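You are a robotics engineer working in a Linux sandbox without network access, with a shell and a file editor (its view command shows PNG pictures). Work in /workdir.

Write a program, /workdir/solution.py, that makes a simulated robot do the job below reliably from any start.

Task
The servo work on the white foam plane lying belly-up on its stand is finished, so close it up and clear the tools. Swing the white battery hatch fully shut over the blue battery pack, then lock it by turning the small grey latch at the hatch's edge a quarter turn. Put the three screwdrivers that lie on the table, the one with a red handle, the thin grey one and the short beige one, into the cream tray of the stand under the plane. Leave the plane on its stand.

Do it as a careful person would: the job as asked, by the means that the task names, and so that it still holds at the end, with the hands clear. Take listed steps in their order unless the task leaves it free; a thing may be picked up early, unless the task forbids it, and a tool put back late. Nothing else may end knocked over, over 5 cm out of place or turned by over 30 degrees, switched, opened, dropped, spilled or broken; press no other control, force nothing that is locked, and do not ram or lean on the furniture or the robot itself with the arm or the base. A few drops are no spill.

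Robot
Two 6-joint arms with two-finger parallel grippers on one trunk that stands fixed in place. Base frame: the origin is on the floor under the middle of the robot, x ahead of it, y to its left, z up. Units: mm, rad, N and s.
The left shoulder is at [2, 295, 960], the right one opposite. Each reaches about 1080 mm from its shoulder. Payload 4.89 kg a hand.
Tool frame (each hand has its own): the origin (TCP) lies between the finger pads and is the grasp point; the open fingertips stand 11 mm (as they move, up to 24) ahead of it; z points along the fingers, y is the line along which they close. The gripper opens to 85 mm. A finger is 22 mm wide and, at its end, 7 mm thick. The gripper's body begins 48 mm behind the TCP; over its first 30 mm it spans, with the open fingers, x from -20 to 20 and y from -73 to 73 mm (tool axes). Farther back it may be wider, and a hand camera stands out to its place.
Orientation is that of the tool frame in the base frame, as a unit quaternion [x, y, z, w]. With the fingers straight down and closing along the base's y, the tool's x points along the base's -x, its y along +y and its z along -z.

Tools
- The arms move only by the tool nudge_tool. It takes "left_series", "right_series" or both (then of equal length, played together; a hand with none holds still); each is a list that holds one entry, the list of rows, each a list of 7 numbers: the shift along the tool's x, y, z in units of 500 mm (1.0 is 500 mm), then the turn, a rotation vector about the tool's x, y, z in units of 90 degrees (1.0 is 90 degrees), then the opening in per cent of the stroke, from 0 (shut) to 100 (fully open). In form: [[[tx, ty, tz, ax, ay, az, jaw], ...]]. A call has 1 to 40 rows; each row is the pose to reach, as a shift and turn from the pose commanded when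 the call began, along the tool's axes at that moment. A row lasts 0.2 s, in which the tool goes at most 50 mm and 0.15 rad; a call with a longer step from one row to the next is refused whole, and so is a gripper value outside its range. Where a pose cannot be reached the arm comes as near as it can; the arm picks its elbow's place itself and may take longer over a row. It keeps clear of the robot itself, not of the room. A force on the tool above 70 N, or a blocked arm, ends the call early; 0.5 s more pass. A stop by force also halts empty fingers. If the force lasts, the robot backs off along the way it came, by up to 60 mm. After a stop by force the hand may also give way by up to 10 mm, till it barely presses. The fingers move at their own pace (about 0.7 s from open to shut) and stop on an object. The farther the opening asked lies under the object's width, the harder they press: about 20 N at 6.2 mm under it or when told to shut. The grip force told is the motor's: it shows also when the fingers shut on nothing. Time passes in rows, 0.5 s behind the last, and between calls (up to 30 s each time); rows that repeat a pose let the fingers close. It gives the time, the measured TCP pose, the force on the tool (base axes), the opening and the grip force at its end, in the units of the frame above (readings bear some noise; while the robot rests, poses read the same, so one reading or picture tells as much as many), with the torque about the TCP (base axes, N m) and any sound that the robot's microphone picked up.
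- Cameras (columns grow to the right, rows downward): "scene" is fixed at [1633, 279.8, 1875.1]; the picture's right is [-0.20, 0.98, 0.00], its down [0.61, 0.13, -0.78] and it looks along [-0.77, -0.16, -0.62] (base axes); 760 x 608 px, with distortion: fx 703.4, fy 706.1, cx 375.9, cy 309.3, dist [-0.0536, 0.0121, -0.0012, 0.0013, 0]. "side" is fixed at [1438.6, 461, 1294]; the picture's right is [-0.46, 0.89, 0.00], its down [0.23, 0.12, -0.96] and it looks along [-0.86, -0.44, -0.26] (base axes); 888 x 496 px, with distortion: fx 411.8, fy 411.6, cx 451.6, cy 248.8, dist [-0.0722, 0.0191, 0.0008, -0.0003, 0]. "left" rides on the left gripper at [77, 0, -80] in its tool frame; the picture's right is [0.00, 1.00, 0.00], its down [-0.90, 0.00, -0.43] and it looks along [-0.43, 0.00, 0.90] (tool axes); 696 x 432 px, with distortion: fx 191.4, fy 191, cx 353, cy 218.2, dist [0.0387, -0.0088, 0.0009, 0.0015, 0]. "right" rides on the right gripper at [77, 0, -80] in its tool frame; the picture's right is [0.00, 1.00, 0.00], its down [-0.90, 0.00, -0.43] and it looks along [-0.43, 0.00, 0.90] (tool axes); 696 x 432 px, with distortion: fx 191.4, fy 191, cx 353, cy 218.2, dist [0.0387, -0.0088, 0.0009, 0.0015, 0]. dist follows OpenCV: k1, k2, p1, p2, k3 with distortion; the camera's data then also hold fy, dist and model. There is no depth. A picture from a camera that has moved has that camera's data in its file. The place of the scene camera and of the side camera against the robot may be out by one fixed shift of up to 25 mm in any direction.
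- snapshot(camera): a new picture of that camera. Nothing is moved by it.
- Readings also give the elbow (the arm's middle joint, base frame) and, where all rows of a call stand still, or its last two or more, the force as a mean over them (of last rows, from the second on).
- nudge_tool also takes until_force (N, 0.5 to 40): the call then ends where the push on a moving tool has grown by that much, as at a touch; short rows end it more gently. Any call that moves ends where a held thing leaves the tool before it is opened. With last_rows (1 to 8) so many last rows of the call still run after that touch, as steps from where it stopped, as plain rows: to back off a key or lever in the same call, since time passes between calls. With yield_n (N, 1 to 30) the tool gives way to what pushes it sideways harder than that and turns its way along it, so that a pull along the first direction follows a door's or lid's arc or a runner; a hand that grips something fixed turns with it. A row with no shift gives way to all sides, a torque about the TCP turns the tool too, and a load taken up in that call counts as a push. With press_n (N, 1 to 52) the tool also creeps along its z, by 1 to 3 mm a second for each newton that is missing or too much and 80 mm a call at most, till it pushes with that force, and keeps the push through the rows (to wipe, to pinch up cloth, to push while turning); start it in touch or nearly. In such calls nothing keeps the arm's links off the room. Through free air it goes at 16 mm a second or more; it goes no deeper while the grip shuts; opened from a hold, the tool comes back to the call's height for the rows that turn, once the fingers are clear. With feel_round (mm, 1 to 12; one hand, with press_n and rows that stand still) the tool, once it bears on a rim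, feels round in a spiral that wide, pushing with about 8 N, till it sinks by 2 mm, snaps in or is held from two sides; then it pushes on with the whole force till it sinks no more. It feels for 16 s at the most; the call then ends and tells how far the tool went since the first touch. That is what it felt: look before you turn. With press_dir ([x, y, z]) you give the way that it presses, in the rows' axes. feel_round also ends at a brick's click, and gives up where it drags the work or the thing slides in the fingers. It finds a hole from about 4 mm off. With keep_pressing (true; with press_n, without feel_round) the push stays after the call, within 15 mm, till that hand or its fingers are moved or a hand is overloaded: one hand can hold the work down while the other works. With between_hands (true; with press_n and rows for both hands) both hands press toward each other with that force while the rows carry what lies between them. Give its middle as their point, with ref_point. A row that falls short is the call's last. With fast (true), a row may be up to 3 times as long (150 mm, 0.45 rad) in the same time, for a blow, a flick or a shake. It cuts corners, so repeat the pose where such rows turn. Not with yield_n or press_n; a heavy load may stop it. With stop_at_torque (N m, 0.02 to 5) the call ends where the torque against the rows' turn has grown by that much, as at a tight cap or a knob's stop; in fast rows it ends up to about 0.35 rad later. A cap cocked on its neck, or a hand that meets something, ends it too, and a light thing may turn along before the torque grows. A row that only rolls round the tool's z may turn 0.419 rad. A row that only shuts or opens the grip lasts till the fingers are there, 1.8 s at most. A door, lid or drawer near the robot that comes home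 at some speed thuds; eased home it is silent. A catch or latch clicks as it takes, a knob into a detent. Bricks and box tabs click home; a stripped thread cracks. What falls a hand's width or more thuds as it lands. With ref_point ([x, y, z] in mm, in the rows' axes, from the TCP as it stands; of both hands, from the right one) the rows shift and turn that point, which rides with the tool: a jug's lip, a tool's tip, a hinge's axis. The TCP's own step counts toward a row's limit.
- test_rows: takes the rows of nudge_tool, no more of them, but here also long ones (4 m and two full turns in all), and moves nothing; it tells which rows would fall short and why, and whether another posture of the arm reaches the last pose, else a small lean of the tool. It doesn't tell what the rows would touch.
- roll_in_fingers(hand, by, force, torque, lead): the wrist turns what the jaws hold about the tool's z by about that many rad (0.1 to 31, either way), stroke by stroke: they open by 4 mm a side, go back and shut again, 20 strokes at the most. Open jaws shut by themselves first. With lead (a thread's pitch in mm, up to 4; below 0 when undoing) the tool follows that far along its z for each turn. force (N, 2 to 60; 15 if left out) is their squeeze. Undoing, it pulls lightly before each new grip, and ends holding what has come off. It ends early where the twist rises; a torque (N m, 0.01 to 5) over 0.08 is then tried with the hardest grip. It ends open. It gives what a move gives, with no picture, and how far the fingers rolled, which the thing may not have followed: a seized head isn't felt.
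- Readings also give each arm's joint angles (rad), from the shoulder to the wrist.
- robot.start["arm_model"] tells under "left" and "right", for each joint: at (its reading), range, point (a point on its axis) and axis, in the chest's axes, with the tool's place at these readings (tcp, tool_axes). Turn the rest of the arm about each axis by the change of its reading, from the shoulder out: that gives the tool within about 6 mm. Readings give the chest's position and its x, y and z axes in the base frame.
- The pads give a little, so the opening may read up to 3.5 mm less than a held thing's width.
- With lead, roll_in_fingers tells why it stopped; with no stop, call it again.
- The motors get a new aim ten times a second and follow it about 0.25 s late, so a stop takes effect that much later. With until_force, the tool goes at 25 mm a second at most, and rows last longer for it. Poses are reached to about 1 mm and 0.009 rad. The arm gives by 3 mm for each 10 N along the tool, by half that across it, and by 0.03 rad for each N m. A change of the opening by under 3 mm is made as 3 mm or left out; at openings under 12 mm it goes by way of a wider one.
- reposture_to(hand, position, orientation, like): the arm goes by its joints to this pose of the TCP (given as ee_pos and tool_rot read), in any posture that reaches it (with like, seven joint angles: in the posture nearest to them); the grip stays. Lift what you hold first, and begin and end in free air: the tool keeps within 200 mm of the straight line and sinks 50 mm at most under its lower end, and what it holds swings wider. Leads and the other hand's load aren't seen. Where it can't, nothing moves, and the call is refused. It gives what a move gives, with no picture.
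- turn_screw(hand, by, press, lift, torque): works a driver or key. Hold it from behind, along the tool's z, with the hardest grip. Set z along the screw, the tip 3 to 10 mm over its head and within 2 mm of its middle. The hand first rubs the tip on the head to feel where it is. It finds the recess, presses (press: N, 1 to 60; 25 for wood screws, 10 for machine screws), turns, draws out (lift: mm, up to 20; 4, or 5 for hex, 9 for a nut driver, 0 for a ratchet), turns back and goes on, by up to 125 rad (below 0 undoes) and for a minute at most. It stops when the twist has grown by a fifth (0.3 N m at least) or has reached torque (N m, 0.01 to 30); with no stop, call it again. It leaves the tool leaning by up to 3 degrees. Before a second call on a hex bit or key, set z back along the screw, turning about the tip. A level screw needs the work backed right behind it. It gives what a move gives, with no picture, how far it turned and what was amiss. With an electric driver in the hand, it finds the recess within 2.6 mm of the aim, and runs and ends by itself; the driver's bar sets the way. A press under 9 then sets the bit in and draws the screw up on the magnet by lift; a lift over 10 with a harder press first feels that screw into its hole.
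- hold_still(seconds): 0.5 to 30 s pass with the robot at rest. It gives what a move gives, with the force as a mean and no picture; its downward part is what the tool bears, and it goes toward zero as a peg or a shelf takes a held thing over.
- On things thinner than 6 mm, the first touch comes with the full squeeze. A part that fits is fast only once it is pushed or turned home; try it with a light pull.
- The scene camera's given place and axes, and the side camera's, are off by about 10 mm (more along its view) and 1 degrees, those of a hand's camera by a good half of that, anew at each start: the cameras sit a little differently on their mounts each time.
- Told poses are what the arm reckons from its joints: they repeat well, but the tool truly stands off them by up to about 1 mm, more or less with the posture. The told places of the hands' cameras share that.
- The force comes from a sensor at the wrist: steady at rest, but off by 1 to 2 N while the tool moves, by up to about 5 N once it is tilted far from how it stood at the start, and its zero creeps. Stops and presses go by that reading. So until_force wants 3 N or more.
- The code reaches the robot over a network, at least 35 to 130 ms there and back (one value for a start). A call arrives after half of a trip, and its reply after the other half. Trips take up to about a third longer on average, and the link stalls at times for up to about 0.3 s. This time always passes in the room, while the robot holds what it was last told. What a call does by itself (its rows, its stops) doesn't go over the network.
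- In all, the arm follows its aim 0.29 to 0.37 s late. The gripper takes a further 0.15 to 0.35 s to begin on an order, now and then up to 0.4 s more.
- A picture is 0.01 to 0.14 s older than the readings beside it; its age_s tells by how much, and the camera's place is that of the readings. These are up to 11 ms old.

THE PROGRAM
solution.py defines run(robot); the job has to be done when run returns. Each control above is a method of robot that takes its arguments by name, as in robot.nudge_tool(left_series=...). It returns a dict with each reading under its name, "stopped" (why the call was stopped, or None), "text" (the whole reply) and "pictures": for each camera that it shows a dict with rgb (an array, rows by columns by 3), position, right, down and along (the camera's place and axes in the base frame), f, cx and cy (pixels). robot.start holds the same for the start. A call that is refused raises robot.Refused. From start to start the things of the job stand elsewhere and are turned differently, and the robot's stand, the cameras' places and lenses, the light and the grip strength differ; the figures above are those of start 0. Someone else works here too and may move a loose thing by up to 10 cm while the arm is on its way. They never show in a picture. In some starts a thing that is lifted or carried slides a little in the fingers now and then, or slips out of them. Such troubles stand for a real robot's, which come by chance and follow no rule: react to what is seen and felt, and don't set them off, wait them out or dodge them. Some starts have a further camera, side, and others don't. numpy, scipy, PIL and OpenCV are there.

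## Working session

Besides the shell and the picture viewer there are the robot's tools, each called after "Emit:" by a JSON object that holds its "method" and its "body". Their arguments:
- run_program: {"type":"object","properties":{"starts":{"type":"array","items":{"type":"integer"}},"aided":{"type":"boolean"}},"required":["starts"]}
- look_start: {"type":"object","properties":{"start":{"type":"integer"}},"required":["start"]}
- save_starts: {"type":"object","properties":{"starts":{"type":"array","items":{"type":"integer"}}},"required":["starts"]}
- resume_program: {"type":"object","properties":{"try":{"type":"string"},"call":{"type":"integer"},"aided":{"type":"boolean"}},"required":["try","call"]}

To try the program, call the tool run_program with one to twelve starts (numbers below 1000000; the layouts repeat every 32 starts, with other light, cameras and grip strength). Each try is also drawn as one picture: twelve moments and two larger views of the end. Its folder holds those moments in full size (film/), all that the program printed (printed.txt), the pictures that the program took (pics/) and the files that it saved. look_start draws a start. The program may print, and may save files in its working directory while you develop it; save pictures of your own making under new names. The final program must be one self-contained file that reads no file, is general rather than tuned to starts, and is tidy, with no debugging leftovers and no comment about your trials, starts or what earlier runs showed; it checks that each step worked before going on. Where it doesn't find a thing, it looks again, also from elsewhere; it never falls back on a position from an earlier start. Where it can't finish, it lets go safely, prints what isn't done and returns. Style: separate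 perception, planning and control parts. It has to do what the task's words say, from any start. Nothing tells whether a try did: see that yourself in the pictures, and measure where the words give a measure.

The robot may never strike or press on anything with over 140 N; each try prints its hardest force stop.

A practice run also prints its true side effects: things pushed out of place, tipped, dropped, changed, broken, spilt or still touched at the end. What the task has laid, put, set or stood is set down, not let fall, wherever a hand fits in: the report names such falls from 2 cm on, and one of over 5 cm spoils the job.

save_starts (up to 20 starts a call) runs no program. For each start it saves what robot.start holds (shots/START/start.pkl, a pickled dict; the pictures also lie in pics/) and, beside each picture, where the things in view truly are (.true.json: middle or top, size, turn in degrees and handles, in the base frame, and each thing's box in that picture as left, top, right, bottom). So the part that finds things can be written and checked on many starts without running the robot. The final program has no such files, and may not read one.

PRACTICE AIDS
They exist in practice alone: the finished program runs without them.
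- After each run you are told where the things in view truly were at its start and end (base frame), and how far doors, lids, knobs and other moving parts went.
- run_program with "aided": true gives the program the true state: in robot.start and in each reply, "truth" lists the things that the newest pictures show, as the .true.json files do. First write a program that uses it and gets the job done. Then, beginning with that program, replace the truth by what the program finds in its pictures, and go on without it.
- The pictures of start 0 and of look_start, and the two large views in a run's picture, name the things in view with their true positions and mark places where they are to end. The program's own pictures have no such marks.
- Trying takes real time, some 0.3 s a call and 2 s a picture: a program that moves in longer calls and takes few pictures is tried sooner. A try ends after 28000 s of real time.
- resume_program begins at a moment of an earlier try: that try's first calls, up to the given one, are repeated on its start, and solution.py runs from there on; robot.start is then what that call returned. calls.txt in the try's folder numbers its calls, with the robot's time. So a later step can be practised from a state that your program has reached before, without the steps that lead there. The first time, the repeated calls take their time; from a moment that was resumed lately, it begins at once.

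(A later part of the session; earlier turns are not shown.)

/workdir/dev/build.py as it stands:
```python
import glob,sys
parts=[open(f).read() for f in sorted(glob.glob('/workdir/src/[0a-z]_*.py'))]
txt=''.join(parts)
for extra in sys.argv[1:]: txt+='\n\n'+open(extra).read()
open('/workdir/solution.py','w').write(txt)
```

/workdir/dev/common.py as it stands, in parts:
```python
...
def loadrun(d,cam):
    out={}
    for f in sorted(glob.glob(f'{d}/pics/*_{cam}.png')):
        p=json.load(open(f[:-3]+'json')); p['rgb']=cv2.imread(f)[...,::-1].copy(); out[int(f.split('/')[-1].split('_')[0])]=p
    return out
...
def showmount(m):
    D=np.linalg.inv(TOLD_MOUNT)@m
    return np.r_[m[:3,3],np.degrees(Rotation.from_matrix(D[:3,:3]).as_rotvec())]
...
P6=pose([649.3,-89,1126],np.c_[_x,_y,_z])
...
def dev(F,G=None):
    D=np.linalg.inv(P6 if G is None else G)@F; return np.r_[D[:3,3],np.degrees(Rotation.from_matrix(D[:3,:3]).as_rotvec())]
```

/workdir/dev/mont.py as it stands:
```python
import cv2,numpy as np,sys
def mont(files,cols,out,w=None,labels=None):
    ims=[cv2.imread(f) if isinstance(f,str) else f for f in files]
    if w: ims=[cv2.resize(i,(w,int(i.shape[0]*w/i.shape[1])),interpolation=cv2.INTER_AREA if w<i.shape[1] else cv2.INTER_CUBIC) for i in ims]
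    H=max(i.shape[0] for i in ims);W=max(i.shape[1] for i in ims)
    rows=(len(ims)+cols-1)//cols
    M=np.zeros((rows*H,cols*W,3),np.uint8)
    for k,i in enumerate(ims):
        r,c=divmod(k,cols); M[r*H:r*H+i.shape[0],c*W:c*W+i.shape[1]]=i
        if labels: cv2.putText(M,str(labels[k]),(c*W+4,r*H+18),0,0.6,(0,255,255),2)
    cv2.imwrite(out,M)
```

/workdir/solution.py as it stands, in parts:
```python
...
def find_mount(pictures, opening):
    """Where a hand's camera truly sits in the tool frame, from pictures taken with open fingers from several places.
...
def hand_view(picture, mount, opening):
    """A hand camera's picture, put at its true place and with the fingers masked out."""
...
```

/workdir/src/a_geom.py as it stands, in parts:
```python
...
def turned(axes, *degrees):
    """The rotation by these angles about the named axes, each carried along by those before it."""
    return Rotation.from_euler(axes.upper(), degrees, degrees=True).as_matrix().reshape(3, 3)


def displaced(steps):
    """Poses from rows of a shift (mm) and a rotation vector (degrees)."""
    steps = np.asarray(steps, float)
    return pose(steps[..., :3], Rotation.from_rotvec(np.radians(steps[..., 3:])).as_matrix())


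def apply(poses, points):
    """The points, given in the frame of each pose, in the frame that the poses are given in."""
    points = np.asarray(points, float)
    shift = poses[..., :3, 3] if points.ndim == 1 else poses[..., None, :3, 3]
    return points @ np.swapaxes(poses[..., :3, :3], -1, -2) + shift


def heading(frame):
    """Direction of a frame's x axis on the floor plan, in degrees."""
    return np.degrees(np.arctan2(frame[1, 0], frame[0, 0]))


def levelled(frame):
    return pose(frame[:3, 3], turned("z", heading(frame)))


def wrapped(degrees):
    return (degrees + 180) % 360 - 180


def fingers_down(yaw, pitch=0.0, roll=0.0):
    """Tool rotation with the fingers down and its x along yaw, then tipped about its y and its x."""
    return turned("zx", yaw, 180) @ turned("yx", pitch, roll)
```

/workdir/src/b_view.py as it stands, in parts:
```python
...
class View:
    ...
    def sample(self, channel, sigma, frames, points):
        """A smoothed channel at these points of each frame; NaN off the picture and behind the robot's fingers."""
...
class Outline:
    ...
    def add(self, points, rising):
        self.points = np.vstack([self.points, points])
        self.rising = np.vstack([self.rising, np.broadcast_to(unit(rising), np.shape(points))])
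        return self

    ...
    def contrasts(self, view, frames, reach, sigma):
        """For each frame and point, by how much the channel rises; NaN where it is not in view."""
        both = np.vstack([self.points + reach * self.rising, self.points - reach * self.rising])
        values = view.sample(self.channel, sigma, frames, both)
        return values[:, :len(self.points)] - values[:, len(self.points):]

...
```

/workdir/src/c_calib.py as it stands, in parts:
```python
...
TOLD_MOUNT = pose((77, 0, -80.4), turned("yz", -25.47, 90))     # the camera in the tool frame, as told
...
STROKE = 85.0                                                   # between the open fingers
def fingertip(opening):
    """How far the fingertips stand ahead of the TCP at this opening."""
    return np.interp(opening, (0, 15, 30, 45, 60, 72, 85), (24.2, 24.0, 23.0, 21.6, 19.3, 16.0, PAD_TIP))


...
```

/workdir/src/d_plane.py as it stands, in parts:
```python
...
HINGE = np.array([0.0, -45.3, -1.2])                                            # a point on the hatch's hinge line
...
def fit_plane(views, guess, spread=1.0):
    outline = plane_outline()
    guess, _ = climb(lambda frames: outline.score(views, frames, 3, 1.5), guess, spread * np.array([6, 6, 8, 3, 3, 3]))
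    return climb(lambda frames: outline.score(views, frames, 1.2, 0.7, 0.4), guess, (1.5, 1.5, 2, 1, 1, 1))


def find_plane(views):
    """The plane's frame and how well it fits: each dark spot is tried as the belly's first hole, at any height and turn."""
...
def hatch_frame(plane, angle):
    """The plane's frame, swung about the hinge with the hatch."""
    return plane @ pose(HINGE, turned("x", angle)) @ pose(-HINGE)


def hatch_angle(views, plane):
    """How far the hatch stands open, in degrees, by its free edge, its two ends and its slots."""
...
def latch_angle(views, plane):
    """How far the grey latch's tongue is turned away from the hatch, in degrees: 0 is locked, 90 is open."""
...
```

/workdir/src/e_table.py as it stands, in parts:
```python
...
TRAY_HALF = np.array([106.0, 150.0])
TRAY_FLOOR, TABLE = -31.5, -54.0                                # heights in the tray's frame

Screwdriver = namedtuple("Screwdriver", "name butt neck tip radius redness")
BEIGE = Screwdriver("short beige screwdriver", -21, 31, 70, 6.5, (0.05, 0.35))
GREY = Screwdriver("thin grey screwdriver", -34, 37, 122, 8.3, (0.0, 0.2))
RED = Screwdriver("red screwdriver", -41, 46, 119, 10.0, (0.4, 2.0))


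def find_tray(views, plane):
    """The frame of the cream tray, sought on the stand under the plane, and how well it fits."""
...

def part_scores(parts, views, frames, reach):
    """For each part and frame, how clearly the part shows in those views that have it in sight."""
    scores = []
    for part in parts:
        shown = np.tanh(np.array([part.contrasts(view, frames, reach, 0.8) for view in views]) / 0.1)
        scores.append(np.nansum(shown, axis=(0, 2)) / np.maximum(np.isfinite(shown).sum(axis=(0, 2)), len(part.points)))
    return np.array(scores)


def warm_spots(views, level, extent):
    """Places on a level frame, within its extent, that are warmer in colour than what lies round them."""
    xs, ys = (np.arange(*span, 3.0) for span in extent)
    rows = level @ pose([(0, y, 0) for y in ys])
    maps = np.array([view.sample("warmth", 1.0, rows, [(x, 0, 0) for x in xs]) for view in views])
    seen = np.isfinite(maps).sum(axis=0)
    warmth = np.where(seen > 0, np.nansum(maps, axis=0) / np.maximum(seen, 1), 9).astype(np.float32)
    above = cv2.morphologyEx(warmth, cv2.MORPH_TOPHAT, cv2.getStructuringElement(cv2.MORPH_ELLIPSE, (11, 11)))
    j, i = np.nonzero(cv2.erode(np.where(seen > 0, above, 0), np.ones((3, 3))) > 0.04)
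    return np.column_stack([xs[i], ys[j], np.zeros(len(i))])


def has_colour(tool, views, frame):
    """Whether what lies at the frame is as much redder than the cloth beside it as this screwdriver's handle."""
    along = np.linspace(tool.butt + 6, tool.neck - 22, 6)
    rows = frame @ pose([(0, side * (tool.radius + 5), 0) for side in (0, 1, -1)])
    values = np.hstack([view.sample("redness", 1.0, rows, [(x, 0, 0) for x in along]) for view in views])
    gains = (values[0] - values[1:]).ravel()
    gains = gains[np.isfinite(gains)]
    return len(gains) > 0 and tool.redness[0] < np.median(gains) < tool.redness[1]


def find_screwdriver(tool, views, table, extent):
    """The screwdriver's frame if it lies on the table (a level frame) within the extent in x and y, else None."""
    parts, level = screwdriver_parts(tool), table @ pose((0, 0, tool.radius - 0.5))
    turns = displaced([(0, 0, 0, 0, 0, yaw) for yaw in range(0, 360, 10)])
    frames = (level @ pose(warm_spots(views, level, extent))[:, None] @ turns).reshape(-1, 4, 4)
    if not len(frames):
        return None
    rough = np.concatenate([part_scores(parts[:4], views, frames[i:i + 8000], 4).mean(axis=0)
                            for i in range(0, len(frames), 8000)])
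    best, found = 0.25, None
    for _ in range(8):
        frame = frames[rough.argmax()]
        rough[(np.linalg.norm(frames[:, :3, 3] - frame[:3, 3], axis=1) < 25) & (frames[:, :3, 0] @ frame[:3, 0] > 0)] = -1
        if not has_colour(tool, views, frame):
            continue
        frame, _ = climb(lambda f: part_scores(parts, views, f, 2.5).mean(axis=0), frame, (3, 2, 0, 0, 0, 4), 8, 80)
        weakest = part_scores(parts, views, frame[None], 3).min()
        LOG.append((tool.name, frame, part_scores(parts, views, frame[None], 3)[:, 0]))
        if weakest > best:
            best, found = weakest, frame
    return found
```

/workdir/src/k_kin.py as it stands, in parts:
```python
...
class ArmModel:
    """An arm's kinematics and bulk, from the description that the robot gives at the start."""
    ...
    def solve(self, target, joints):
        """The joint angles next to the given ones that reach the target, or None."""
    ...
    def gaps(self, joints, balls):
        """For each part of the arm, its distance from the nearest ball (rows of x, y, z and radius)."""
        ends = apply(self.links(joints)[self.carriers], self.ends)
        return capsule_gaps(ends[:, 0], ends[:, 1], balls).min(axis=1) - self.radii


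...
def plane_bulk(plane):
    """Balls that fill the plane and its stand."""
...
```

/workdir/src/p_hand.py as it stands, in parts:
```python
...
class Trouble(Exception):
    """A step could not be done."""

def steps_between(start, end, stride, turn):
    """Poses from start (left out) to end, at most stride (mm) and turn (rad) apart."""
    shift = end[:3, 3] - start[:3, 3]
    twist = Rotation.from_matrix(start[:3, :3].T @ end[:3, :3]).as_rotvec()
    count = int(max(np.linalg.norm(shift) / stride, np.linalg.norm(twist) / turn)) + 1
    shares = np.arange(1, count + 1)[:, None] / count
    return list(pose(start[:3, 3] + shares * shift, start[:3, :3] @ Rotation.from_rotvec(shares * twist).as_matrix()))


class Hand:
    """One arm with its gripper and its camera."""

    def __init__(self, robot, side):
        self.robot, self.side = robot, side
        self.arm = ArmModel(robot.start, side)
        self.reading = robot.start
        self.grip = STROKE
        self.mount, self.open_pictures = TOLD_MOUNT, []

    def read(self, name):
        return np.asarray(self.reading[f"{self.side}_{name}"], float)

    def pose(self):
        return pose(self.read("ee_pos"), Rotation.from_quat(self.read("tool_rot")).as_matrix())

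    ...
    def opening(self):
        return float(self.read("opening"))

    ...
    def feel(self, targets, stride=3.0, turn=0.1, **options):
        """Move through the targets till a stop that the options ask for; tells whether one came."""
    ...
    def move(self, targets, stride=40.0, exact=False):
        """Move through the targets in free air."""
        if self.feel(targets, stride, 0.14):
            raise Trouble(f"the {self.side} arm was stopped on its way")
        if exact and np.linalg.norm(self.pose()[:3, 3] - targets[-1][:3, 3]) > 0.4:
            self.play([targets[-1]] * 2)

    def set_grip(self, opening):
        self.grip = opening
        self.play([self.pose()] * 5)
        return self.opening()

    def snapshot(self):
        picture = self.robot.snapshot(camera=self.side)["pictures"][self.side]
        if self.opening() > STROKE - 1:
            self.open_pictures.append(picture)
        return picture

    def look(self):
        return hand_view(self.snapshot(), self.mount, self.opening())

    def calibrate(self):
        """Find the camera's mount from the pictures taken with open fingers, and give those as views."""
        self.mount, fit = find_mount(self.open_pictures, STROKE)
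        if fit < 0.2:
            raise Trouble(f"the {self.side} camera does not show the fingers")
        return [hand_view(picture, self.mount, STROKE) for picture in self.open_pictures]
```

```bash
cd /workdir && python3 - <<'E'
s=open('/workdir/src/e_table.py').read()
s=s.replace('''Screwdriver = namedtuple("Screwdriver", "name butt neck tip radius redness")
BEIGE = Screwdriver("short beige screwdriver", -21, 31, 70, 6.5, (0.05, 0.35))
GREY = Screwdriver("thin grey screwdriver", -34, 37, 122, 8.3, (0.0, 0.2))
RED = Screwdriver("red screwdriver", -41, 46, 119, 10.0, (0.4, 2.0))
''','''Screwdriver = namedtuple("Screwdriver", "name butt neck tip radius warmth")
BEIGE = Screwdriver("short beige screwdriver", -21, 31, 70, 6.5, 0.22)
GREY = Screwdriver("thin grey screwdriver", -34, 37, 122, 8.3, 0.14)
RED = Screwdriver("red screwdriver", -41, 46, 119, 10.0, 1.0)
''')
i=s.index('def part_scores'); j=s.index('def warm_spots')
s=s[:i]+'''def part_scores(tool, parts, views, frames, reach):
    """For each part and frame, how clearly the part shows in those views that have it in sight."""
    scores = []
    for part in parts:
        full = 0.7 * tool.warmth if part.channel == "warmth" else 0.1
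        shown = np.tanh(np.array([part.contrasts(view, frames, reach, 0.8) for view in views]) / full)
        scores.append(np.nansum(shown, axis=(0, 2)) / np.maximum(np.isfinite(shown).sum(axis=(0, 2)), len(part.points)))
    return np.array(scores)


'''+s[j:]
i=s.index('def has_colour'); j=s.index('def find_screwdriver')
s=s[:i]+'''def has_colour(tool, views, frame):
    """Whether what lies at the frame has the colour of this screwdriver's handle, with even cloth round it."""
    def warmth(points):
        values = np.hstack([view.sample("warmth", 1.0, frame[None], points) for view in views])
        return values[np.isfinite(values)]

    handle = warmth([(x, 0, 0) for x in np.linspace(tool.butt + 6, tool.neck - 22, 6)])
    cloth = warmth([(x, side * (tool.radius + 8), 0) for x in np.linspace(tool.butt, tool.tip, 12) for side in (1, -1)])
    if not len(handle) or not len(cloth):
        return False
    even = np.mean(np.abs(cloth - np.median(cloth)) < 0.07) > 0.6
    COL.append((tool.name, np.median(handle) - np.median(cloth), np.mean(np.abs(cloth - np.median(cloth)) < 0.07)))
    return even and 0.45 < (np.median(handle) - np.median(cloth)) / tool.warmth < 1.8


'''+s[j:]
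s=s.replace("part_scores(parts","part_scores(tool, parts")
open('/workdir/src/e_table.py','w').write(s)
E
cat > src/l_plan.py <<'E'


# ======================================================================== planning: ways, grasps and places

WIDE_BERTH, LEAST_BERTH = 20.0, 2.0             # more room than the first is no gain; less than the second won't do
LANES = {BEIGE: -52.0, RED: -81.0, GREY: -25.0}  # side by side in the tray's long compartment, in the order of filling
YARD = np.array([-60.0, 280.0])                 # in the tray's frame: beside the plane, where the hand has room to turn
CARRY = 12.0                                    # a carried screwdriver passes this far over the tray's rim

Transfer = namedtuple("Transfer", "grasp place")


def steps_between(start, end, stride, turn):
    """Poses from start (left out) to end, at most stride (mm) and turn (rad) apart."""
    shift = end[:3, 3] - start[:3, 3]
    twist = Rotation.from_matrix(start[:3, :3].T @ end[:3, :3]).as_rotvec()
    count = int(max(np.linalg.norm(shift) / stride, np.linalg.norm(twist) / turn)) + 1
    shares = np.arange(1, count + 1)[:, None] / count
    return list(pose(start[:3, 3] + shares * shift, start[:3, :3] @ Rotation.from_rotvec(shares * twist).as_matrix()))


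def at_height(frame, height):
    return pose((*frame[:2, 3], height), frame[:3, :3])


def room_along(arm, joints, waypoints, obstacles):
    """The arm's least distance from the obstacles on a way, and its joints at the end (None if out of reach)."""
    least = np.inf
    for start, end in zip(waypoints, waypoints[1:]):
        for step in steps_between(start, end, 30, 0.3):
            joints = arm.solve(step, joints)
            if joints is None:
                return -np.inf, None
            least = min(least, arm.gaps(joints, obstacles).min())
    return least, joints


def both_ways_round(start, end):
    """Two ways from start to end: with the tool swung about the vertical by the short way, and by the long way."""
    turn = wrapped(heading(end) - heading(start))
    swing = turned("z", turn / 2 - np.copysign(180, turn))
    return [end], [pose((start[:3, 3] + end[:3, 3]) / 2, swing @ start[:3, :3]), end]


def roomiest(arm, joints, start, ways, obstacles):
    """The first of the ways that leaves a wide berth, else the one with most room; None if none will do."""
    best, most = None, LEAST_BERTH
    for way in ways:
        room, _ = room_along(arm, joints, [start] + way, obstacles)
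        if room >= WIDE_BERTH:
            return way
        if room > most + 1:
            best, most = way, room
    return best


def plan_way(arm, joints, start, goal, obstacles, yard=None):
    """Waypoints through free air: straight on, else level and then down, else with the turn made in the yard."""
    height = max(start[2, 3], goal[2, 3])
    high_start, high_goal = at_height(start, height), at_height(goal, height)
    ways = list(both_ways_round(start, goal))
    ways += [[high_start, *way, goal] for way in both_ways_round(high_start, high_goal)]
    if yard is not None:
        ways += ways_by_yard(start, goal, (*yard, height))
    return roomiest(arm, joints, start, ways, obstacles)


def ways_by_yard(start, goal, yard):
    arrive, leave = pose(yard, start[:3, :3]), pose(yard, goal[:3, :3])
    return [[arrive, *way, goal] for way in both_ways_round(arrive, leave)]


def grasp_of(tool, side, pitch, roll):
    """The TCP in a screwdriver's frame: fingers astride the handle, with their lowest corner just off the table."""
    rotation = fingers_down(side, pitch, roll)
    corner = 9 * abs(rotation[2, 0]) + (tool.radius + 6) * abs(rotation[2, 1])
    return pose(rotation[:, 2] * ((tool.radius - 2 - corner) / -rotation[2, 2] - fingertip(2 * tool.radius)), rotation)


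def place_of(tool, tray, outward, roll):
    """The screwdriver's frame in its lane, at the end that the plane leaves free; tip or butt to that end."""
    y = min(TRAY_HALF[1] - 14 - (tool.tip if outward else -tool.butt), 104)
    rotation = turned("yz", -roll, 90 if outward else -90)
    return tray @ pose((LANES[tool], y, TRAY_FLOOR + tool.radius), rotation)


def plan_transfer(arm, joints, tool, lying, tray, obstacles):
    """The grasp (TCP in the screwdriver's frame) and the place that leave the arm most room; None if none will do."""
    def room_at(target, rise):
        upright = arm.solve(pose(target[:3, 3], fingers_down(180)), joints)
        if upright is None:
            upright = joints
        _, above = room_along(arm, upright, [pose(target[:3, 3], fingers_down(180)), target], obstacles[:1])
        if above is None:
            return -np.inf
        return room_along(arm, above, [target, target, pose((0, 0, rise)) @ target], obstacles)[0]

    best, most = None, -np.inf
    options = sorted(itertools.product((0, 180), range(-20, 21, 5), (0, -6, 6, -12, 12)), key=lambda o: lean_cost(*o[1:]))
    for side, pitch, roll in options:
        if WIDE_BERTH - lean_cost(pitch, roll) <= most:
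            break
        grasp = grasp_of(tool, side, pitch, roll)
        picking = min(room_at(lying @ grasp, HOVER), WIDE_BERTH)
        if picking < LEAST_BERTH or picking - lean_cost(pitch, roll) <= most:
            continue
        for outward, tilt in itertools.product((False, True), (0, 4, 8)):
            place = place_of(tool, tray, outward, tilt)
            room = min(picking, room_at(place @ grasp, CARRY - TRAY_FLOOR))
            merit = room - lean_cost(pitch, roll) - 0.2 * tilt
            if room > LEAST_BERTH and merit > most:
                best, most = Transfer(grasp, place), merit
                PLAN[:] = [side, pitch, roll, outward, tilt, picking, room]
    return best


def lean_cost(pitch, roll):
    """How much room (mm) a leaning grasp has to gain to be worth its poorer hold."""
    return 0.25 * abs(pitch) + 1.2 * abs(roll)


HOVER = 80.0
E
python3 - <<'E'
s=open('/workdir/src/p_hand.py').read()
i=s.index('def steps_between'); j=s.index('class Hand')
s=s[:i]+s[j:]
open('/workdir/src/p_hand.py','w').write(s)
E
cat >> dev/common.py <<'E'
LOG=[];COL=[];PLAN=[]
OFF={'flat screwdriver':(RED,-38),'fine screwdriver':(GREY,-45),'pocket screwdriver':(BEIGE,-25)}
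def truth_of(start):
    d={}
    for f in glob.glob(f'/workdir/shots/{start%32}/pics/*.true.json'):
        for t in json.load(open(f))['things']: d[t['name']]=t
    out={OFF[n][0]:pose((*d[n]['centre'][:2],760+OFF[n][0].radius-0.5),turned('z',d[n]['yaw']))@pose((OFF[n][1],0,0)) for n in OFF if n in d}
    sh=(-35.4,35.4,0) if start%32 in (3,7,8,10,14,22,30) else (0,0,0)
    out['plane']=pose(sh)@P6@displaced([0,0,0,0,0.1,-0.25]); out['tray']=pose(sh)@pose((741,-71.5,814),turned('z',-11.6))
    return out
E
cat > dev/t2.py <<'E'
exec(open('/workdir/dev/common.py').read())
for s in range(32):
    st=pickle.load(open(f'shots/{s}/start.pkl','rb')); arm=ArmModel(st,'left'); q0=np.array(st['left_joint angles'])[arm.moving]
    tr=truth_of(s); B=plane_bulk(tr['plane'])
    q1=arm.solve(pose((720,250,1000),fingers_down(180)),arm.solve(pose((550,250,1200),fingers_down(180)),q0))
    for tool in (LANES if s in (0,3) else [RED]):
        if tool not in tr: print(s,'no truth'); continue
        t=time.time(); p=plan_transfer(arm,q1,tool,tr[tool],tr['tray'],B)
        print(s,tool.name,tr[tool][:2,3],round(heading(tr[tool])),p and np.array(PLAN,float),round(time.time()-t,1))
E
python3 dev/t2.py
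```

```text
0 short beige screwdriver [657.68 148.32] 135 [ 0. 15.  0.  0.  0. 20. 20.] 0.4
0 red screwdriver [775.25 327.14] 117 [ 0. 20.  0.  0.  0. 20. 20.] 0.8
0 thin grey screwdriver [747.82 200.18] 135 [180.  -5.   0.   0.   0.  20.  20.] 0.2
1 red screwdriver [753.66 352.74] -54 [ 0. 20.  0.  0.  0. 20. 20.] 0.9
2 red screwdriver [792.65 337.87] -37 [ 0. 20.  0.  0.  0. 20. 20.] 1.1
3 short beige screwdriver [622.68 184.32] 135 [180.   -15.     0.     0.     0.    20.    19.23] 0.8
3 red screwdriver [764.31 325.14] 95 [ 0.    0.    0.    0.    0.   17.16 11.86] 1.0
3 thin grey screwdriver [712.82 235.18] 135 [ 0.    0.    0.    0.    4.   15.13 15.13] 0.6
4 red screwdriver [849.75 342.5 ] -56 [ 0. 20.  0.  0.  0. 20. 20.] 0.8
5 red screwdriver [801.37 264.29] -8 [180. -20.   0.   0.   0.  20.  20.] 0.4
6 red screwdriver [798.21 274.03] 6 [180. -20.   0.   0.   0.  20.  20.] 0.4
7 red screwdriver [736.83 309.9 ] -12 [ 0. 20.  0.  0.  0. 20. 20.] 0.6
8 red screwdriver [754.42 363.4 ] 170 [ 0.   20.    0.    0.    0.   17.92 17.92] 0.8
9 red screwdriver [784.63 299.28] 97 [ 0. 20.  0.  0.  0. 20. 20.] 0.9
10 red screwdriver [702.05 363.01] 3 [180. -20.   0.   0.   0.  20.  20.] 0.6
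11 red screwdriver [798.2  310.13] -55 [ 0. 20.  0.  0.  0. 20. 20.] 1.2
12 red screwdriver [947.43 312.11] -130 [ 0.    0.    0.    0.    0.   20.   12.35] 1.0
13 red screwdriver [960.79 332.92] -137 [ 0.   -5.    0.    0.    0.   20.    9.12] 1.1
14 red screwdriver [720.45 443.84] -28 [ 0. 20.  0.  0.  0. 20. 20.] 0.8
15 red screwdriver [747.5  306.25] -34 [ 0. 20.  0.  0.  0. 20. 20.] 0.8
16 red screwdriver [866.55 329.16] 152 [ 0. 20.  0.  0.  0. 20. 20.] 0.8
17 red screwdriver [810.07 321.37] -19 [ 0. 20.  0.  0.  0. 20. 20.] 0.9
18 red screwdriver [787.8  272.87] 125 [ 0. 20.  0.  0.  0. 20. 20.] 1.1
19 red screwdriver [726.07 346.68] -49 [ 0. 20.  0.  0.  0. 20. 20.] 1.2
20 red screwdriver [783.8  298.87] 125 [ 0. 20.  0.  0.  0. 20. 20.] 0.9
21 red screwdriver [705.5  356.25] -34 [ 0. 20.  0.  0.  0. 20. 20.] 0.8
22 red screwdriver [743.46 417.71] -114 [ 0. 20.  0.  0.  0. 20. 20.] 0.8
23 red screwdriver [841.11 231.57] 140 [180.   -20.     0.     0.     0.    18.29  18.29] 0.9
24 red screwdriver [817.07 349.68] -49 [ 0. 20.  0.  0.  0. 20. 20.] 0.8
25 red screwdriver [756.1  361.17] -78 [ 0. 20.  0.  0.  0. 20. 20.] 1.1
26 red screwdriver [872.99 265.34] 179 [ 0.    0.    0.    0.    0.   20.   12.35] 0.9
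27 red screwdriver [760.75 311.7 ] 79 [ 0. 20.  0.  0.  0. 20. 20.] 0.8
28 red screwdriver [885.11 305.57] 140 [180.    0.    0.    0.    0.   20.   12.4] 1.0
29 red screwdriver [730.43 351.57] -59 [ 0. 20.  0.  0.  0. 20. 20.] 1.1
30 red screwdriver [776.97 347.55] -13 [ 0. 20.  0.  0.  0. 20. 20.] 0.9
31 red screwdriver [806.71 330.63] -82 [ 0. 20.  0.  0.  0. 20. 20.] 0.8
```

```bash
cd /workdir && python3 - <<'E'
s=open('/workdir/src/l_plan.py').read()
s=s.replace("WIDE_BERTH, LEAST_BERTH = 20.0, 2.0 ","WIDE_BERTH, LEAST_BERTH = 18.0, 2.0 ").replace("(False, True), (0, 4, 8))","(False, True), (0, 4, -4, 8))").replace("- 0.2 * tilt","- 0.2 * abs(tilt)").replace("0.25 * abs(pitch)","0.35 * abs(pitch)")
s=s.replace('''

HOVER = 80.0
''','').replace('''CARRY = 12.0 ''','''HOVER = 85.0                                    # the hand takes its last look from this far over a grasp
CARRY = 12.0 ''')
open('/workdir/src/l_plan.py','w').write(s)
s=open('/workdir/src/p_hand.py').read()
s=s.replace('''        self.mount, self.open_pictures = TOLD_MOUNT, []
''','''        self.mount, self.open_pictures = TOLD_MOUNT, []
        self.obstacles, self.yard = np.zeros((1, 4)), None
''')
s=s.replace('''    def set_grip(self''','''    def travel(self, goal):
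        """Move to the goal by a way that keeps the arm off what is known to be there."""
        way = plan_way(self.arm, self.joints(), self.pose(), goal, self.obstacles, self.yard)
        if way is None:
            raise Trouble(f"the {self.side} arm has no free way")
        self.move(way)

    def set_grip(self''')
open('/workdir/src/p_hand.py','w').write(s)
E
cat > src/q_plane.py <<'E'


# ======================================================================== control: shutting and locking the hatch

LOOKOUTS = ((500, -170, 1320), (430, -330, 1340), (430, -20, 1330))     # high over the space in front of the robot


def over(plane, point, yaw):
    return plane @ pose(point, fingers_down(yaw))


def locate_plane(hand):
    """Find the plane from high up, then measure it from nearer. Gives its frame and the near views."""
    for lookout in LOOKOUTS:
        for shift, yaw in ((-30, 180), (0, 135), (20, 90)):
            hand.travel(pose(np.add(lookout, (shift, 0, 0)), fingers_down(yaw)))
            hand.snapshot()
        plane, fit = find_plane(hand.calibrate()[-3:])
        if fit > 0.25:
            break
    else:
        raise Trouble("the plane was not found")
    hand.obstacles = plane_bulk(plane)
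    for point, yaw in (((0, 0, 135), 150), ((0, -10, 135), 220), ((20, -30, 135), 270)):
        hand.travel(over(plane, point, yaw))
        hand.snapshot()
    views = hand.calibrate()[-3:]
    return fit_plane(views, plane)[0], views


def inspect_belly(hand, plane):
    """Look at the hatch and the latch from close by. Gives the plane's frame, measured anew, and the views."""
    hand.grip, views = STROKE, []
    for point, yaw in (((20, 0, 70), 180), ((65, 0, 65), 180), ((35, 10, 80), 270)):
        hand.travel(over(plane, point, yaw))
        views.append(hand.look())
    plane, fit = fit_plane(views, plane, 0.5)
    if fit < 0.2:
        raise Trouble("the plane was lost from sight")
    return plane, views


def swing_hatch(hand, plane, angle):
    """Push the hatch over with the shut fingers and press it home lightly. Gives the height at which it was felt."""
    def pushing(degrees):
        touch = apply(hatch_frame(np.eye(4), degrees), HINGE + (45, 62, 3))
        return over(plane, touch + (0, -11, fingertip(0)), 270)

    behind = pushing(min(angle + 6, 86))
    overhang = max(HINGE[1] - apply(hatch_frame(np.eye(4), angle), (0, 44, 10))[1], 0)
    behind = behind @ pose((10 + overhang, 0, 0))
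    hand.grip = 0
    hand.move([plane @ at_height(np.linalg.inv(plane) @ behind, 130)])
    hand.move([behind], 20)
    arc = np.arange(min(angle + 6, 86), 12, -5.0)
    if len(arc):
        hand.move([pushing(degrees) for degrees in arc])
    felt = hand.feel([pushing(12), pushing(-6)], 2, until_force=4)
    height = (np.linalg.inv(plane) @ hand.pose())[2, 3] - fingertip(0)
    hand.move([hand.pose() @ pose((0, 0, -50))])
    return height if felt else None


def shut_hatch(hand, plane, views):
    """Swing the hatch shut. Gives the plane's frame and the close views that show it shut."""
    for _ in range(3):
        height = swing_hatch(hand, plane, hatch_angle(views, plane))
        plane, views = inspect_belly(hand, plane)
        NOTE("hatch", height, hatch_angle(views, plane), plane)
        if height is not None and abs(height) < 5 and hatch_angle(views, plane) < 3:
            return plane, views
    raise Trouble("the hatch would not shut")


def turn_latch(hand, plane, angle):
    """Pinch the latch by its fin and turn it by this angle, so that the tongue lies over the hatch."""
    def astride(degrees, height=4.5):
        return over(plane, (0, 0, height + fingertip(0)), 180 + degrees)

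    hand.grip = 22
    hand.move([astride(angle, 45), astride(angle, 18)], exact=True)
    if not hand.feel([astride(angle)], 2, until_force=4) and 1.5 < hand.set_grip(0) < 8:
        hand.feel([astride(0.5)], 3, 0.06, stop_at_torque=0.2)
    NOTE("latch turn", np.linalg.inv(plane) @ hand.pose(), hand.reading)
    hand.set_grip(22)
    hand.move([hand.pose() @ pose((0, 0, -40))], 20)


def lock_latch(hand, plane, views):
    """Give the latch its quarter turn. Gives the plane's frame as it stands afterwards."""
    for _ in range(3):
        angle = latch_angle(views, plane)
        turn_latch(hand, plane, 90 if angle > 80 else angle)
        plane, views = inspect_belly(hand, plane)
        NOTE("latch", angle, latch_angle(views, plane), plane)
        if latch_angle(views, plane) < 5:
            return plane
    raise Trouble("the latch would not turn")
E
cat > src/r_tools.py <<'E'


# ======================================================================== control: clearing the screwdrivers away

SURVEY = (((-40, 300, 250), 90), ((-60, 330, 170), 180), ((-60, 300, 150), 135), ((-50, 250, 140), 90))
FARTHER = (((60, 420, 200), 180), ((60, 420, 200), 90), ((-60, 480, 200), 135), ((-120, 300, 120), 180))
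WHOLE_TABLE = ((-350, 450), (-50, 700))
TOO_FAR = 4.0


class Bench:
    """The left hand's work at the tray, with what it knows of the tray and the table."""

    def __init__(self, hand, plane):
        self.hand = hand
        hand.obstacles = plane_bulk(plane)
        self.tray = levelled(plane) @ pose((86, 35, -312))
        for attempt in (SURVEY, FARTHER):
            self.look_from(attempt)
            self.views = hand.calibrate()
            tray, fit = find_tray(self.views, plane)
            if fit > 0.3:
                break
        else:
            raise Trouble("the tray was not found")
        self.tray, self.table = tray, tray @ pose((0, 0, TABLE))
        hand.yard = apply(tray, (*YARD, 0))[:2]
        NOTE("tray", tray, fit, hand.mount)

    def look_from(self, places):
        """Views from those of the places (point and yaw in the tray's frame) that the hand can get to."""
        self.hand.grip, views = STROKE, []
        for point, yaw in places:
            try:
                self.hand.travel(self.tray @ pose(point, fingers_down(yaw)))
            except Trouble:
                continue
            views.append(self.hand.look())
        return views

    def search(self, tool):
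        """Where the screwdriver lies on the table: by the newest views, else by new ones from more and more places."""
        lying = find_screwdriver(tool, self.views, self.table, WHOLE_TABLE) if self.views else None
        for places in (SURVEY[1:], FARTHER):
            if lying is None:
                self.views = self.look_from(places)
                lying = find_screwdriver(tool, self.views, self.table, WHOLE_TABLE)
        return lying

    def approach(self, tool, lying):
        """Get over the screwdriver, following it if it has been moved. Gives where it lies and the plan, or None."""
        hand = self.hand
        hand.grip = STROKE
        for _ in range(4):
            transfer = plan_transfer(hand.arm, hand.joints(), tool, lying, self.tray, hand.obstacles)
            NOTE("plan", tool, lying, PLAN)
            if transfer is None:
                raise Trouble("the arm has no room to take it")
            hand.travel(pose((0, 0, HOVER)) @ lying @ transfer.grasp)
            x, y, _ = apply(np.linalg.inv(self.table), lying[:3, 3])
            seen = find_screwdriver(tool, [hand.look()], self.table, ((x - 160, x + 160), (y - 160, y + 160)))
            NOTE("seen", tool, seen)
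            if seen is None:
                return None
            if np.linalg.norm(apply(seen, (60, 0, 0)) - apply(lying, (60, 0, 0))) < 10 and seen[:3, 0] @ lying[:3, 0] > 0.98:
                return seen, transfer
            lying = seen
        return None

    def holds(self, tool):
        return 2 * tool.radius - 7 < self.hand.opening() < 2 * tool.radius + 5

    def take(self, tool, lying, grasp):
        """Go down astride the handle till the fingertips feel the table, and grip. Gives the grasp as made, or None."""
        hand, aim = self.hand, lying @ grasp
        hand.grip = 2 * tool.radius + 16
        hand.move([aim @ pose((0, 0, -35))], 15, exact=True)
        felt = hand.feel([aim @ pose((0, 0, 12))], 2.5, until_force=4)
        depth = (np.linalg.inv(aim) @ hand.pose())[2, 3] - 3
        NOTE("touch", felt, np.linalg.inv(aim) @ hand.pose(), hand.reading)
        if felt and depth > -TOO_FAR - 1:
            self.table = pose((0, 0, depth * aim[2, 2])) @ self.table
            hand.move([aim @ pose((0, 0, depth))])
            hand.set_grip(0)
            NOTE("grip", np.linalg.inv(aim) @ hand.pose(), hand.reading)
            if self.holds(tool):
                return grasp
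            hand.set_grip(2 * tool.radius + 16)
        hand.move([aim @ pose((0, 0, -HOVER))])
        return None

    def carry(self, tool, transfer):
        """Carry the screwdriver low to over its lane; tells whether it is still in the fingers."""
        hand = self.hand
        goal = pose((0, 0, CARRY - TRAY_FLOOR)) @ transfer.place @ transfer.grasp
        lifted = at_height(hand.pose(), goal[2, 3])
        if hand.feel([lifted], 12) or not self.holds(tool):
            return False
        NOTE("lifted", hand.look(), hand.reading)
        way = roomiest(hand.arm, hand.joints(), lifted, ways_by_yard(lifted, goal, (*hand.yard, goal[2, 3])), hand.obstacles)
        if way is None:
            raise Trouble("the arm has no free way to the tray")
        if hand.feel(way[:-1], 30, 0.14) or not self.holds(tool):
            return False
        NOTE("yard", hand.look(), hand.reading)
        return not hand.feel(way[-1:], 20, 0.14) and self.holds(tool)

    def lay(self, tool, transfer):
        """Lower the screwdriver till it meets the tray's floor, let go and draw back."""
        hand, aim = self.hand, transfer.place @ transfer.grasp
        hand.move([pose((0, 0, CARRY - TRAY_FLOOR)) @ aim], exact=True)
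        NOTE("over", hand.look(), hand.reading)
        felt = hand.feel([pose((0, 0, -6)) @ aim], 2, until_force=3.5)
        NOTE("laid", felt, np.linalg.inv(aim) @ hand.pose(), hand.reading)
        hand.set_grip(hand.opening() + 7)
        NOTE("open", hand.look(), hand.reading)
        hand.move([hand.pose() @ pose((0, 0, -20)), pose((0, 0, 55)) @ aim], 12)
        hand.move([pose((*hand.yard, aim[2, 3] + 80), aim[:3, :3])])

    def stow(self, tool):
        for _ in range(5):
            lying = self.search(tool)
            if lying is None:
                raise Trouble("it was not found")
            found = self.approach(tool, lying)
            if found and self.take(tool, found[0], found[1].grasp) is not None and self.carry(tool, found[1]):
                self.lay(tool, found[1])
                NOTE("check", self.look_from((((-50, 200, 110), 90),)))
                return
            self.views = []
            self.hand.move([pose((0, 0, 50)) @ self.hand.pose()])
        raise Trouble("it could not be held")


def run(robot):
    right, left = Hand(robot, "right"), Hand(robot, "left")
    plane, views = locate_plane(right)
    NOTE("plane", plane, right.mount, hatch_angle(views, plane))
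    plane, views = shut_hatch(right, plane, views)
    plane = lock_latch(right, plane, views)
    right.travel(pose(LOOKOUTS[1], fingers_down(180)))
    bench = Bench(left, plane)
    for tool in LANES:
        bench.stow(tool)
E
cat > dev/note.py <<'E'
np.set_printoptions(suppress=True,linewidth=220,precision=2)
LOG=[];COL=[];PLAN=[]
def _fmt(a):
    if isinstance(a,np.ndarray) and a.shape==(4,4): return '[%.1f %.1f %.1f yaw %.1f]'%(*a[:3,3],heading(a))
    if isinstance(a,dict) and 'clock' in a:
        s='left' if abs(a['left_finger_force'])>abs(a['right_finger_force']) or a['left_opening']<84 else 'right'
        return 't=%s F=%s T=%s open=%s/%s stop=%s %s'%(a['clock'],a[s+'_force'],a[s+'_ft_torque'],a[s+'_opening'],a[s+'_finger_force'],a['stopped'] and a['stopped'][:90],[l for l in a['text'].split('\n') if 'heard' in l] or '')
    if isinstance(a,View): return ''
    if isinstance(a,Screwdriver): return a.name
    if isinstance(a,list): return '['+' '.join(_fmt(x) for x in a)+']'
    if isinstance(a,(float,np.floating)): return '%.2f'%a
    return str(a)
def NOTE(*a): print(*[_fmt(x) for x in a],flush=True)
_play=Hand.play
def play(self,poses,**o):
    r=_play(self,poses,**o)
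    h=[l for l in self.reading['text'].split('\n') if 'heard' in l]
    if h or (r and not o): NOTE('  ..',self.reading)
    return r
Hand.play=play
E
python3 dev/build.py dev/note.py && python3 -c "import solution"
```

```text
(no output)
```

Emit:
{"method": "run_program", "body": {"starts": [3], "aided": true}}

```text
start 3: the program crashed; ended at 95 s after 59 calls; force stops 0; side effects: none; picture: runs/006_start3/film.png
truly, at the start (base frame, mm): battery hatch middle [686.0, -105.0, 1166.0], turned to 80.0 degrees (shut 0.0, open 165.0); hatch latch middle [615.0, -51.0, 1131.0], turned to 90.0 degrees (shut 0.0, open 90.0); flat screwdriver middle [761.0, 363.0, 770.0], turned 95.0 degrees; parts tray middle [705.0, -36.0, 797.0], turned 168.0 degrees; fine screwdriver middle [681.0, 267.0, 768.0], turned 135.0 degrees; pocket screwdriver middle [605.0, 202.0, 766.0], turned 135.0 degrees; left main wheel middle [567.0, -175.0, 1194.0], turned to -0.2 degrees (shut 0.0, open 360.0); right main wheel middle [611.0, 73.0, 1200.0], turned to -0.2 degrees (shut 0.0, open 360.0); elevator link adjuster middle [211.0, -20.0, 1092.0], turned to 360.0 degrees (shut 0.0, open 1080.0); rudder link adjuster middle [219.0, 45.0, 1033.0], turned to -360.0 degrees (shut 0.0, open 1080.0); elevator middle [173.0, 25.0, 1068.0], turned to 3.0 degrees (shut 0.0, open 30.0); foam trainer plane middle [554.0, -41.0, 1037.0], turned 170.0 degrees; battery strap middle [656.0, -80.0, 1086.0], its own corners [[661.0, -94.0, 1064.0], [645.0, -92.0, 1065.0], [653.0, -53.0, 1090.0], [669.0, -56.0, 1089.0]], 79% lying open; battery pack middle [659.0, -72.0, 1074.0], turned 170.0 degrees; rudder middle [146.0, 33.0, 976.0], turned to -3.0 degrees (shut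 0.0, open 35.0)
truly, at the end (base frame, mm): battery hatch middle [691.0, -65.0, 1121.0], turned to -0.0 degrees (shut 0.0, open 165.0); hatch latch middle [617.0, -54.0, 1131.0], turned to 1.6 degrees (shut 0.0, open 90.0); flat screwdriver middle [761.0, 363.0, 770.0], turned 95.0 degrees; parts tray middle [705.0, -36.0, 797.0], turned 168.0 degrees; fine screwdriver middle [681.0, 267.0, 768.0], turned 135.0 degrees; pocket screwdriver middle [605.0, 202.0, 766.0], turned 135.0 degrees; left main wheel middle [567.0, -175.0, 1193.0], turned to -0.1 degrees (shut 0.0, open 360.0); servo horn middle [813.0, 459.0, 788.0], turned to -45.0 degrees (shut 0.0, open 60.0); servo tester knob middle [855.0, 425.0, 785.0], turned to -120.0 degrees (shut -120.0, open 120.0); servo tester middle [849.0, 431.0, 773.0], turned 135.0 degrees; elevator trim slider middle [907.0, 146.0, 815.0], slid to 0.0 (shut -9.0, open 9.0); model stand middle [635.0, -34.0, 939.0], turned 168.0 degrees; right main wheel middle [611.0, 73.0, 1200.0], turned to -0.1 degrees (shut 0.0, open 360.0); elevator stick middle [925.0, 115.0, 831.0], turned to -0.0 degrees (shut 0.0, open 25.0); transmitter power switch middle [949.0, 159.0, 814.0], slid to 11.0 (shut 0.0, open 11.0); aileron gimbal middle [925.0, 115.0, 802.0], turned to 0.0 degrees (shut 0.0, open 25.0)
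truly, parts that move: battery hatch turns from 0 (shut) to 165 (open) degrees: 80 at the start, -0 to 80 on the way, -0 at the end; hatch latch turns from 0 (shut) to 90 (open) degrees: 90 at the start, 0.2 to 90 on the way, 1.6 at the end; left main wheel turns from 0 (shut) to 360 (open) degrees: -0.2 at the start, -0.2 to -0.1 on the way, -0.1 at the end; right main wheel turns from 0 (shut) to 360 (open) degrees: -0.2 at the start, -0.2 to -0.1 on the way, -0.1 at the end; elevator link adjuster turns from 0 (shut) to 1080 (open) degrees: 360 at the start, 360 to 360 on the way, 360 at the end; rudder link adjuster turns from 0 (shut) to 1080 (open) degrees: -360 at the start, -360 to -360 on the way, -360 at the end; elevator turns from 0 (shut) to 30 (open) degrees: 3 at the start, 3 to 3.4 on the way, 3.4 at the end; rudder turns from 0 (shut) to 35 (open) degrees: -3 at the start, -3 to -3 on the way, -3 at the end
plane [612.5 -52.8 1125.6 yaw -9.9] [77.1 0.5 -79.5 yaw 90.6] 80.00
  .. t=26.4 F=[-0.7, -0.2, 0.8] T=[0.03, -0.05, 0.0] open=0.0/30.1 stop=stopped in row 13 (right hand): the force on the tool changed by as much as was asked; the ['heard: thud']
hatch 0.20 0.50 [613.0 -52.6 1125.1 yaw -10.0]
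latch turn [-0.1 -0.1 28.5 yaw -179.5] t=49.8 F=[-0.6, -0.4, 0.2] T=[0.06, -0.17, -0.02] open=4.0/37.2 stop=None 
latch 92.00 0.50 [612.6 -52.4 1125.2 yaw -10.0]
tray [706.9 -36.0 812.1 yaw -11.0] 0.70 [77.4 0.7 -85.9 yaw 89.6]
Traceback (most recent call last):
  File "solution.py", line 992, in run
    bench.stow(tool)
    ~~~~~~~~~~^^^^^^
  File "solution.py", line 972, in stow
    raise Trouble("it was not found")
<run_path>.Trouble: it was not found
```

```bash
cd /workdir && wc -l src/* solution.py && cat > dev/t.py <<'E'
exec(open('/workdir/dev/common.py').read())
R=loadrun('runs/006_start3','left'); ks=[k for k in R if k>0]; print(ks)
m,f=find_mount([R[k] for k in ks[:4]],85); print(showmount(m),f)
tr=truth_of(3)
vs=[hand_view(R[k],m,85) for k in ks]
T,s=find_tray(vs[:4],tr['plane']); print(dev(T,tr['tray']),s)
for tool in LANES:
    LOG=[];COL=[]; F=find_screwdriver(tool,vs[:4],T@pose((0,0,TABLE)),WHOLE_TABLE)
    print(tool.name,None if F is None else dev(F,tr[tool])[[0,1,5]],[l[2] for l in sorted(LOG,key=lambda l:-l[2].min())[:2]]); print(np.array([c[1:] for c in COL]).T)
    COL=[];has_colour(tool,vs[:4],tr[tool]); print(COL)
mont([R[k]['rgb'][...,::-1] for k in ks],3,'out/a.png',w=640,labels=ks)
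E
python3 dev/t.py
```

```text
    60 src/a_geom.py
   106 src/b_view.py
    95 src/c_calib.py
    83 src/d_plane.py
   101 src/e_table.py
    98 src/k_kin.py
   120 src/l_plan.py
    87 src/p_hand.py
    98 src/q_plane.py
   144 src/r_tools.py
  1014 solution.py
  2006 total
[49, 52, 54, 56, 59, 61, 63, 66, 68, 71, 73]
[ 77.44   0.7  -85.95  -0.23   0.13  -0.39] 0.51020747423172
[ 1.27  0.34 -1.93  0.    0.    0.54] 0.7018073797225952
short beige screwdriver None []
[[1.13 0.68 0.7  0.44 0.96 0.47 0.44 0.93]
 [0.91 0.85 0.87 0.45 0.79 0.36 0.71 0.62]]
[('short beige screwdriver', np.float32(0.17946395), np.float64(1.0))]
red screwdriver [0.18 0.53 0.92] [array([0.76, 0.77, 0.74, 0.72, 0.89]), array([0.72, 0.73, 0.77, 0.74, 0.02])]
[[ 0.83  0.88  0.68  0.06  0.28  0.1  -0.16  0.81]
 [ 1.    1.    1.    1.    0.79  0.97  0.46  1.  ]]
[('red screwdriver', np.float32(0.8371374), np.float64(1.0))]
thin grey screwdriver [2.08 0.81 0.5 ] [array([0.77, 0.78, 0.69, 0.67, 0.67]), array([0.66, 0.43, 0.89, 0.99, 0.02])]
[[0.88 0.96 0.13 0.13 0.44 0.85 0.47 0.25]
 [0.97 0.97 1.   1.   0.47 0.84 0.68 0.73]]
[('thin grey screwdriver', np.float32(0.12806475), np.float64(1.0))]
```

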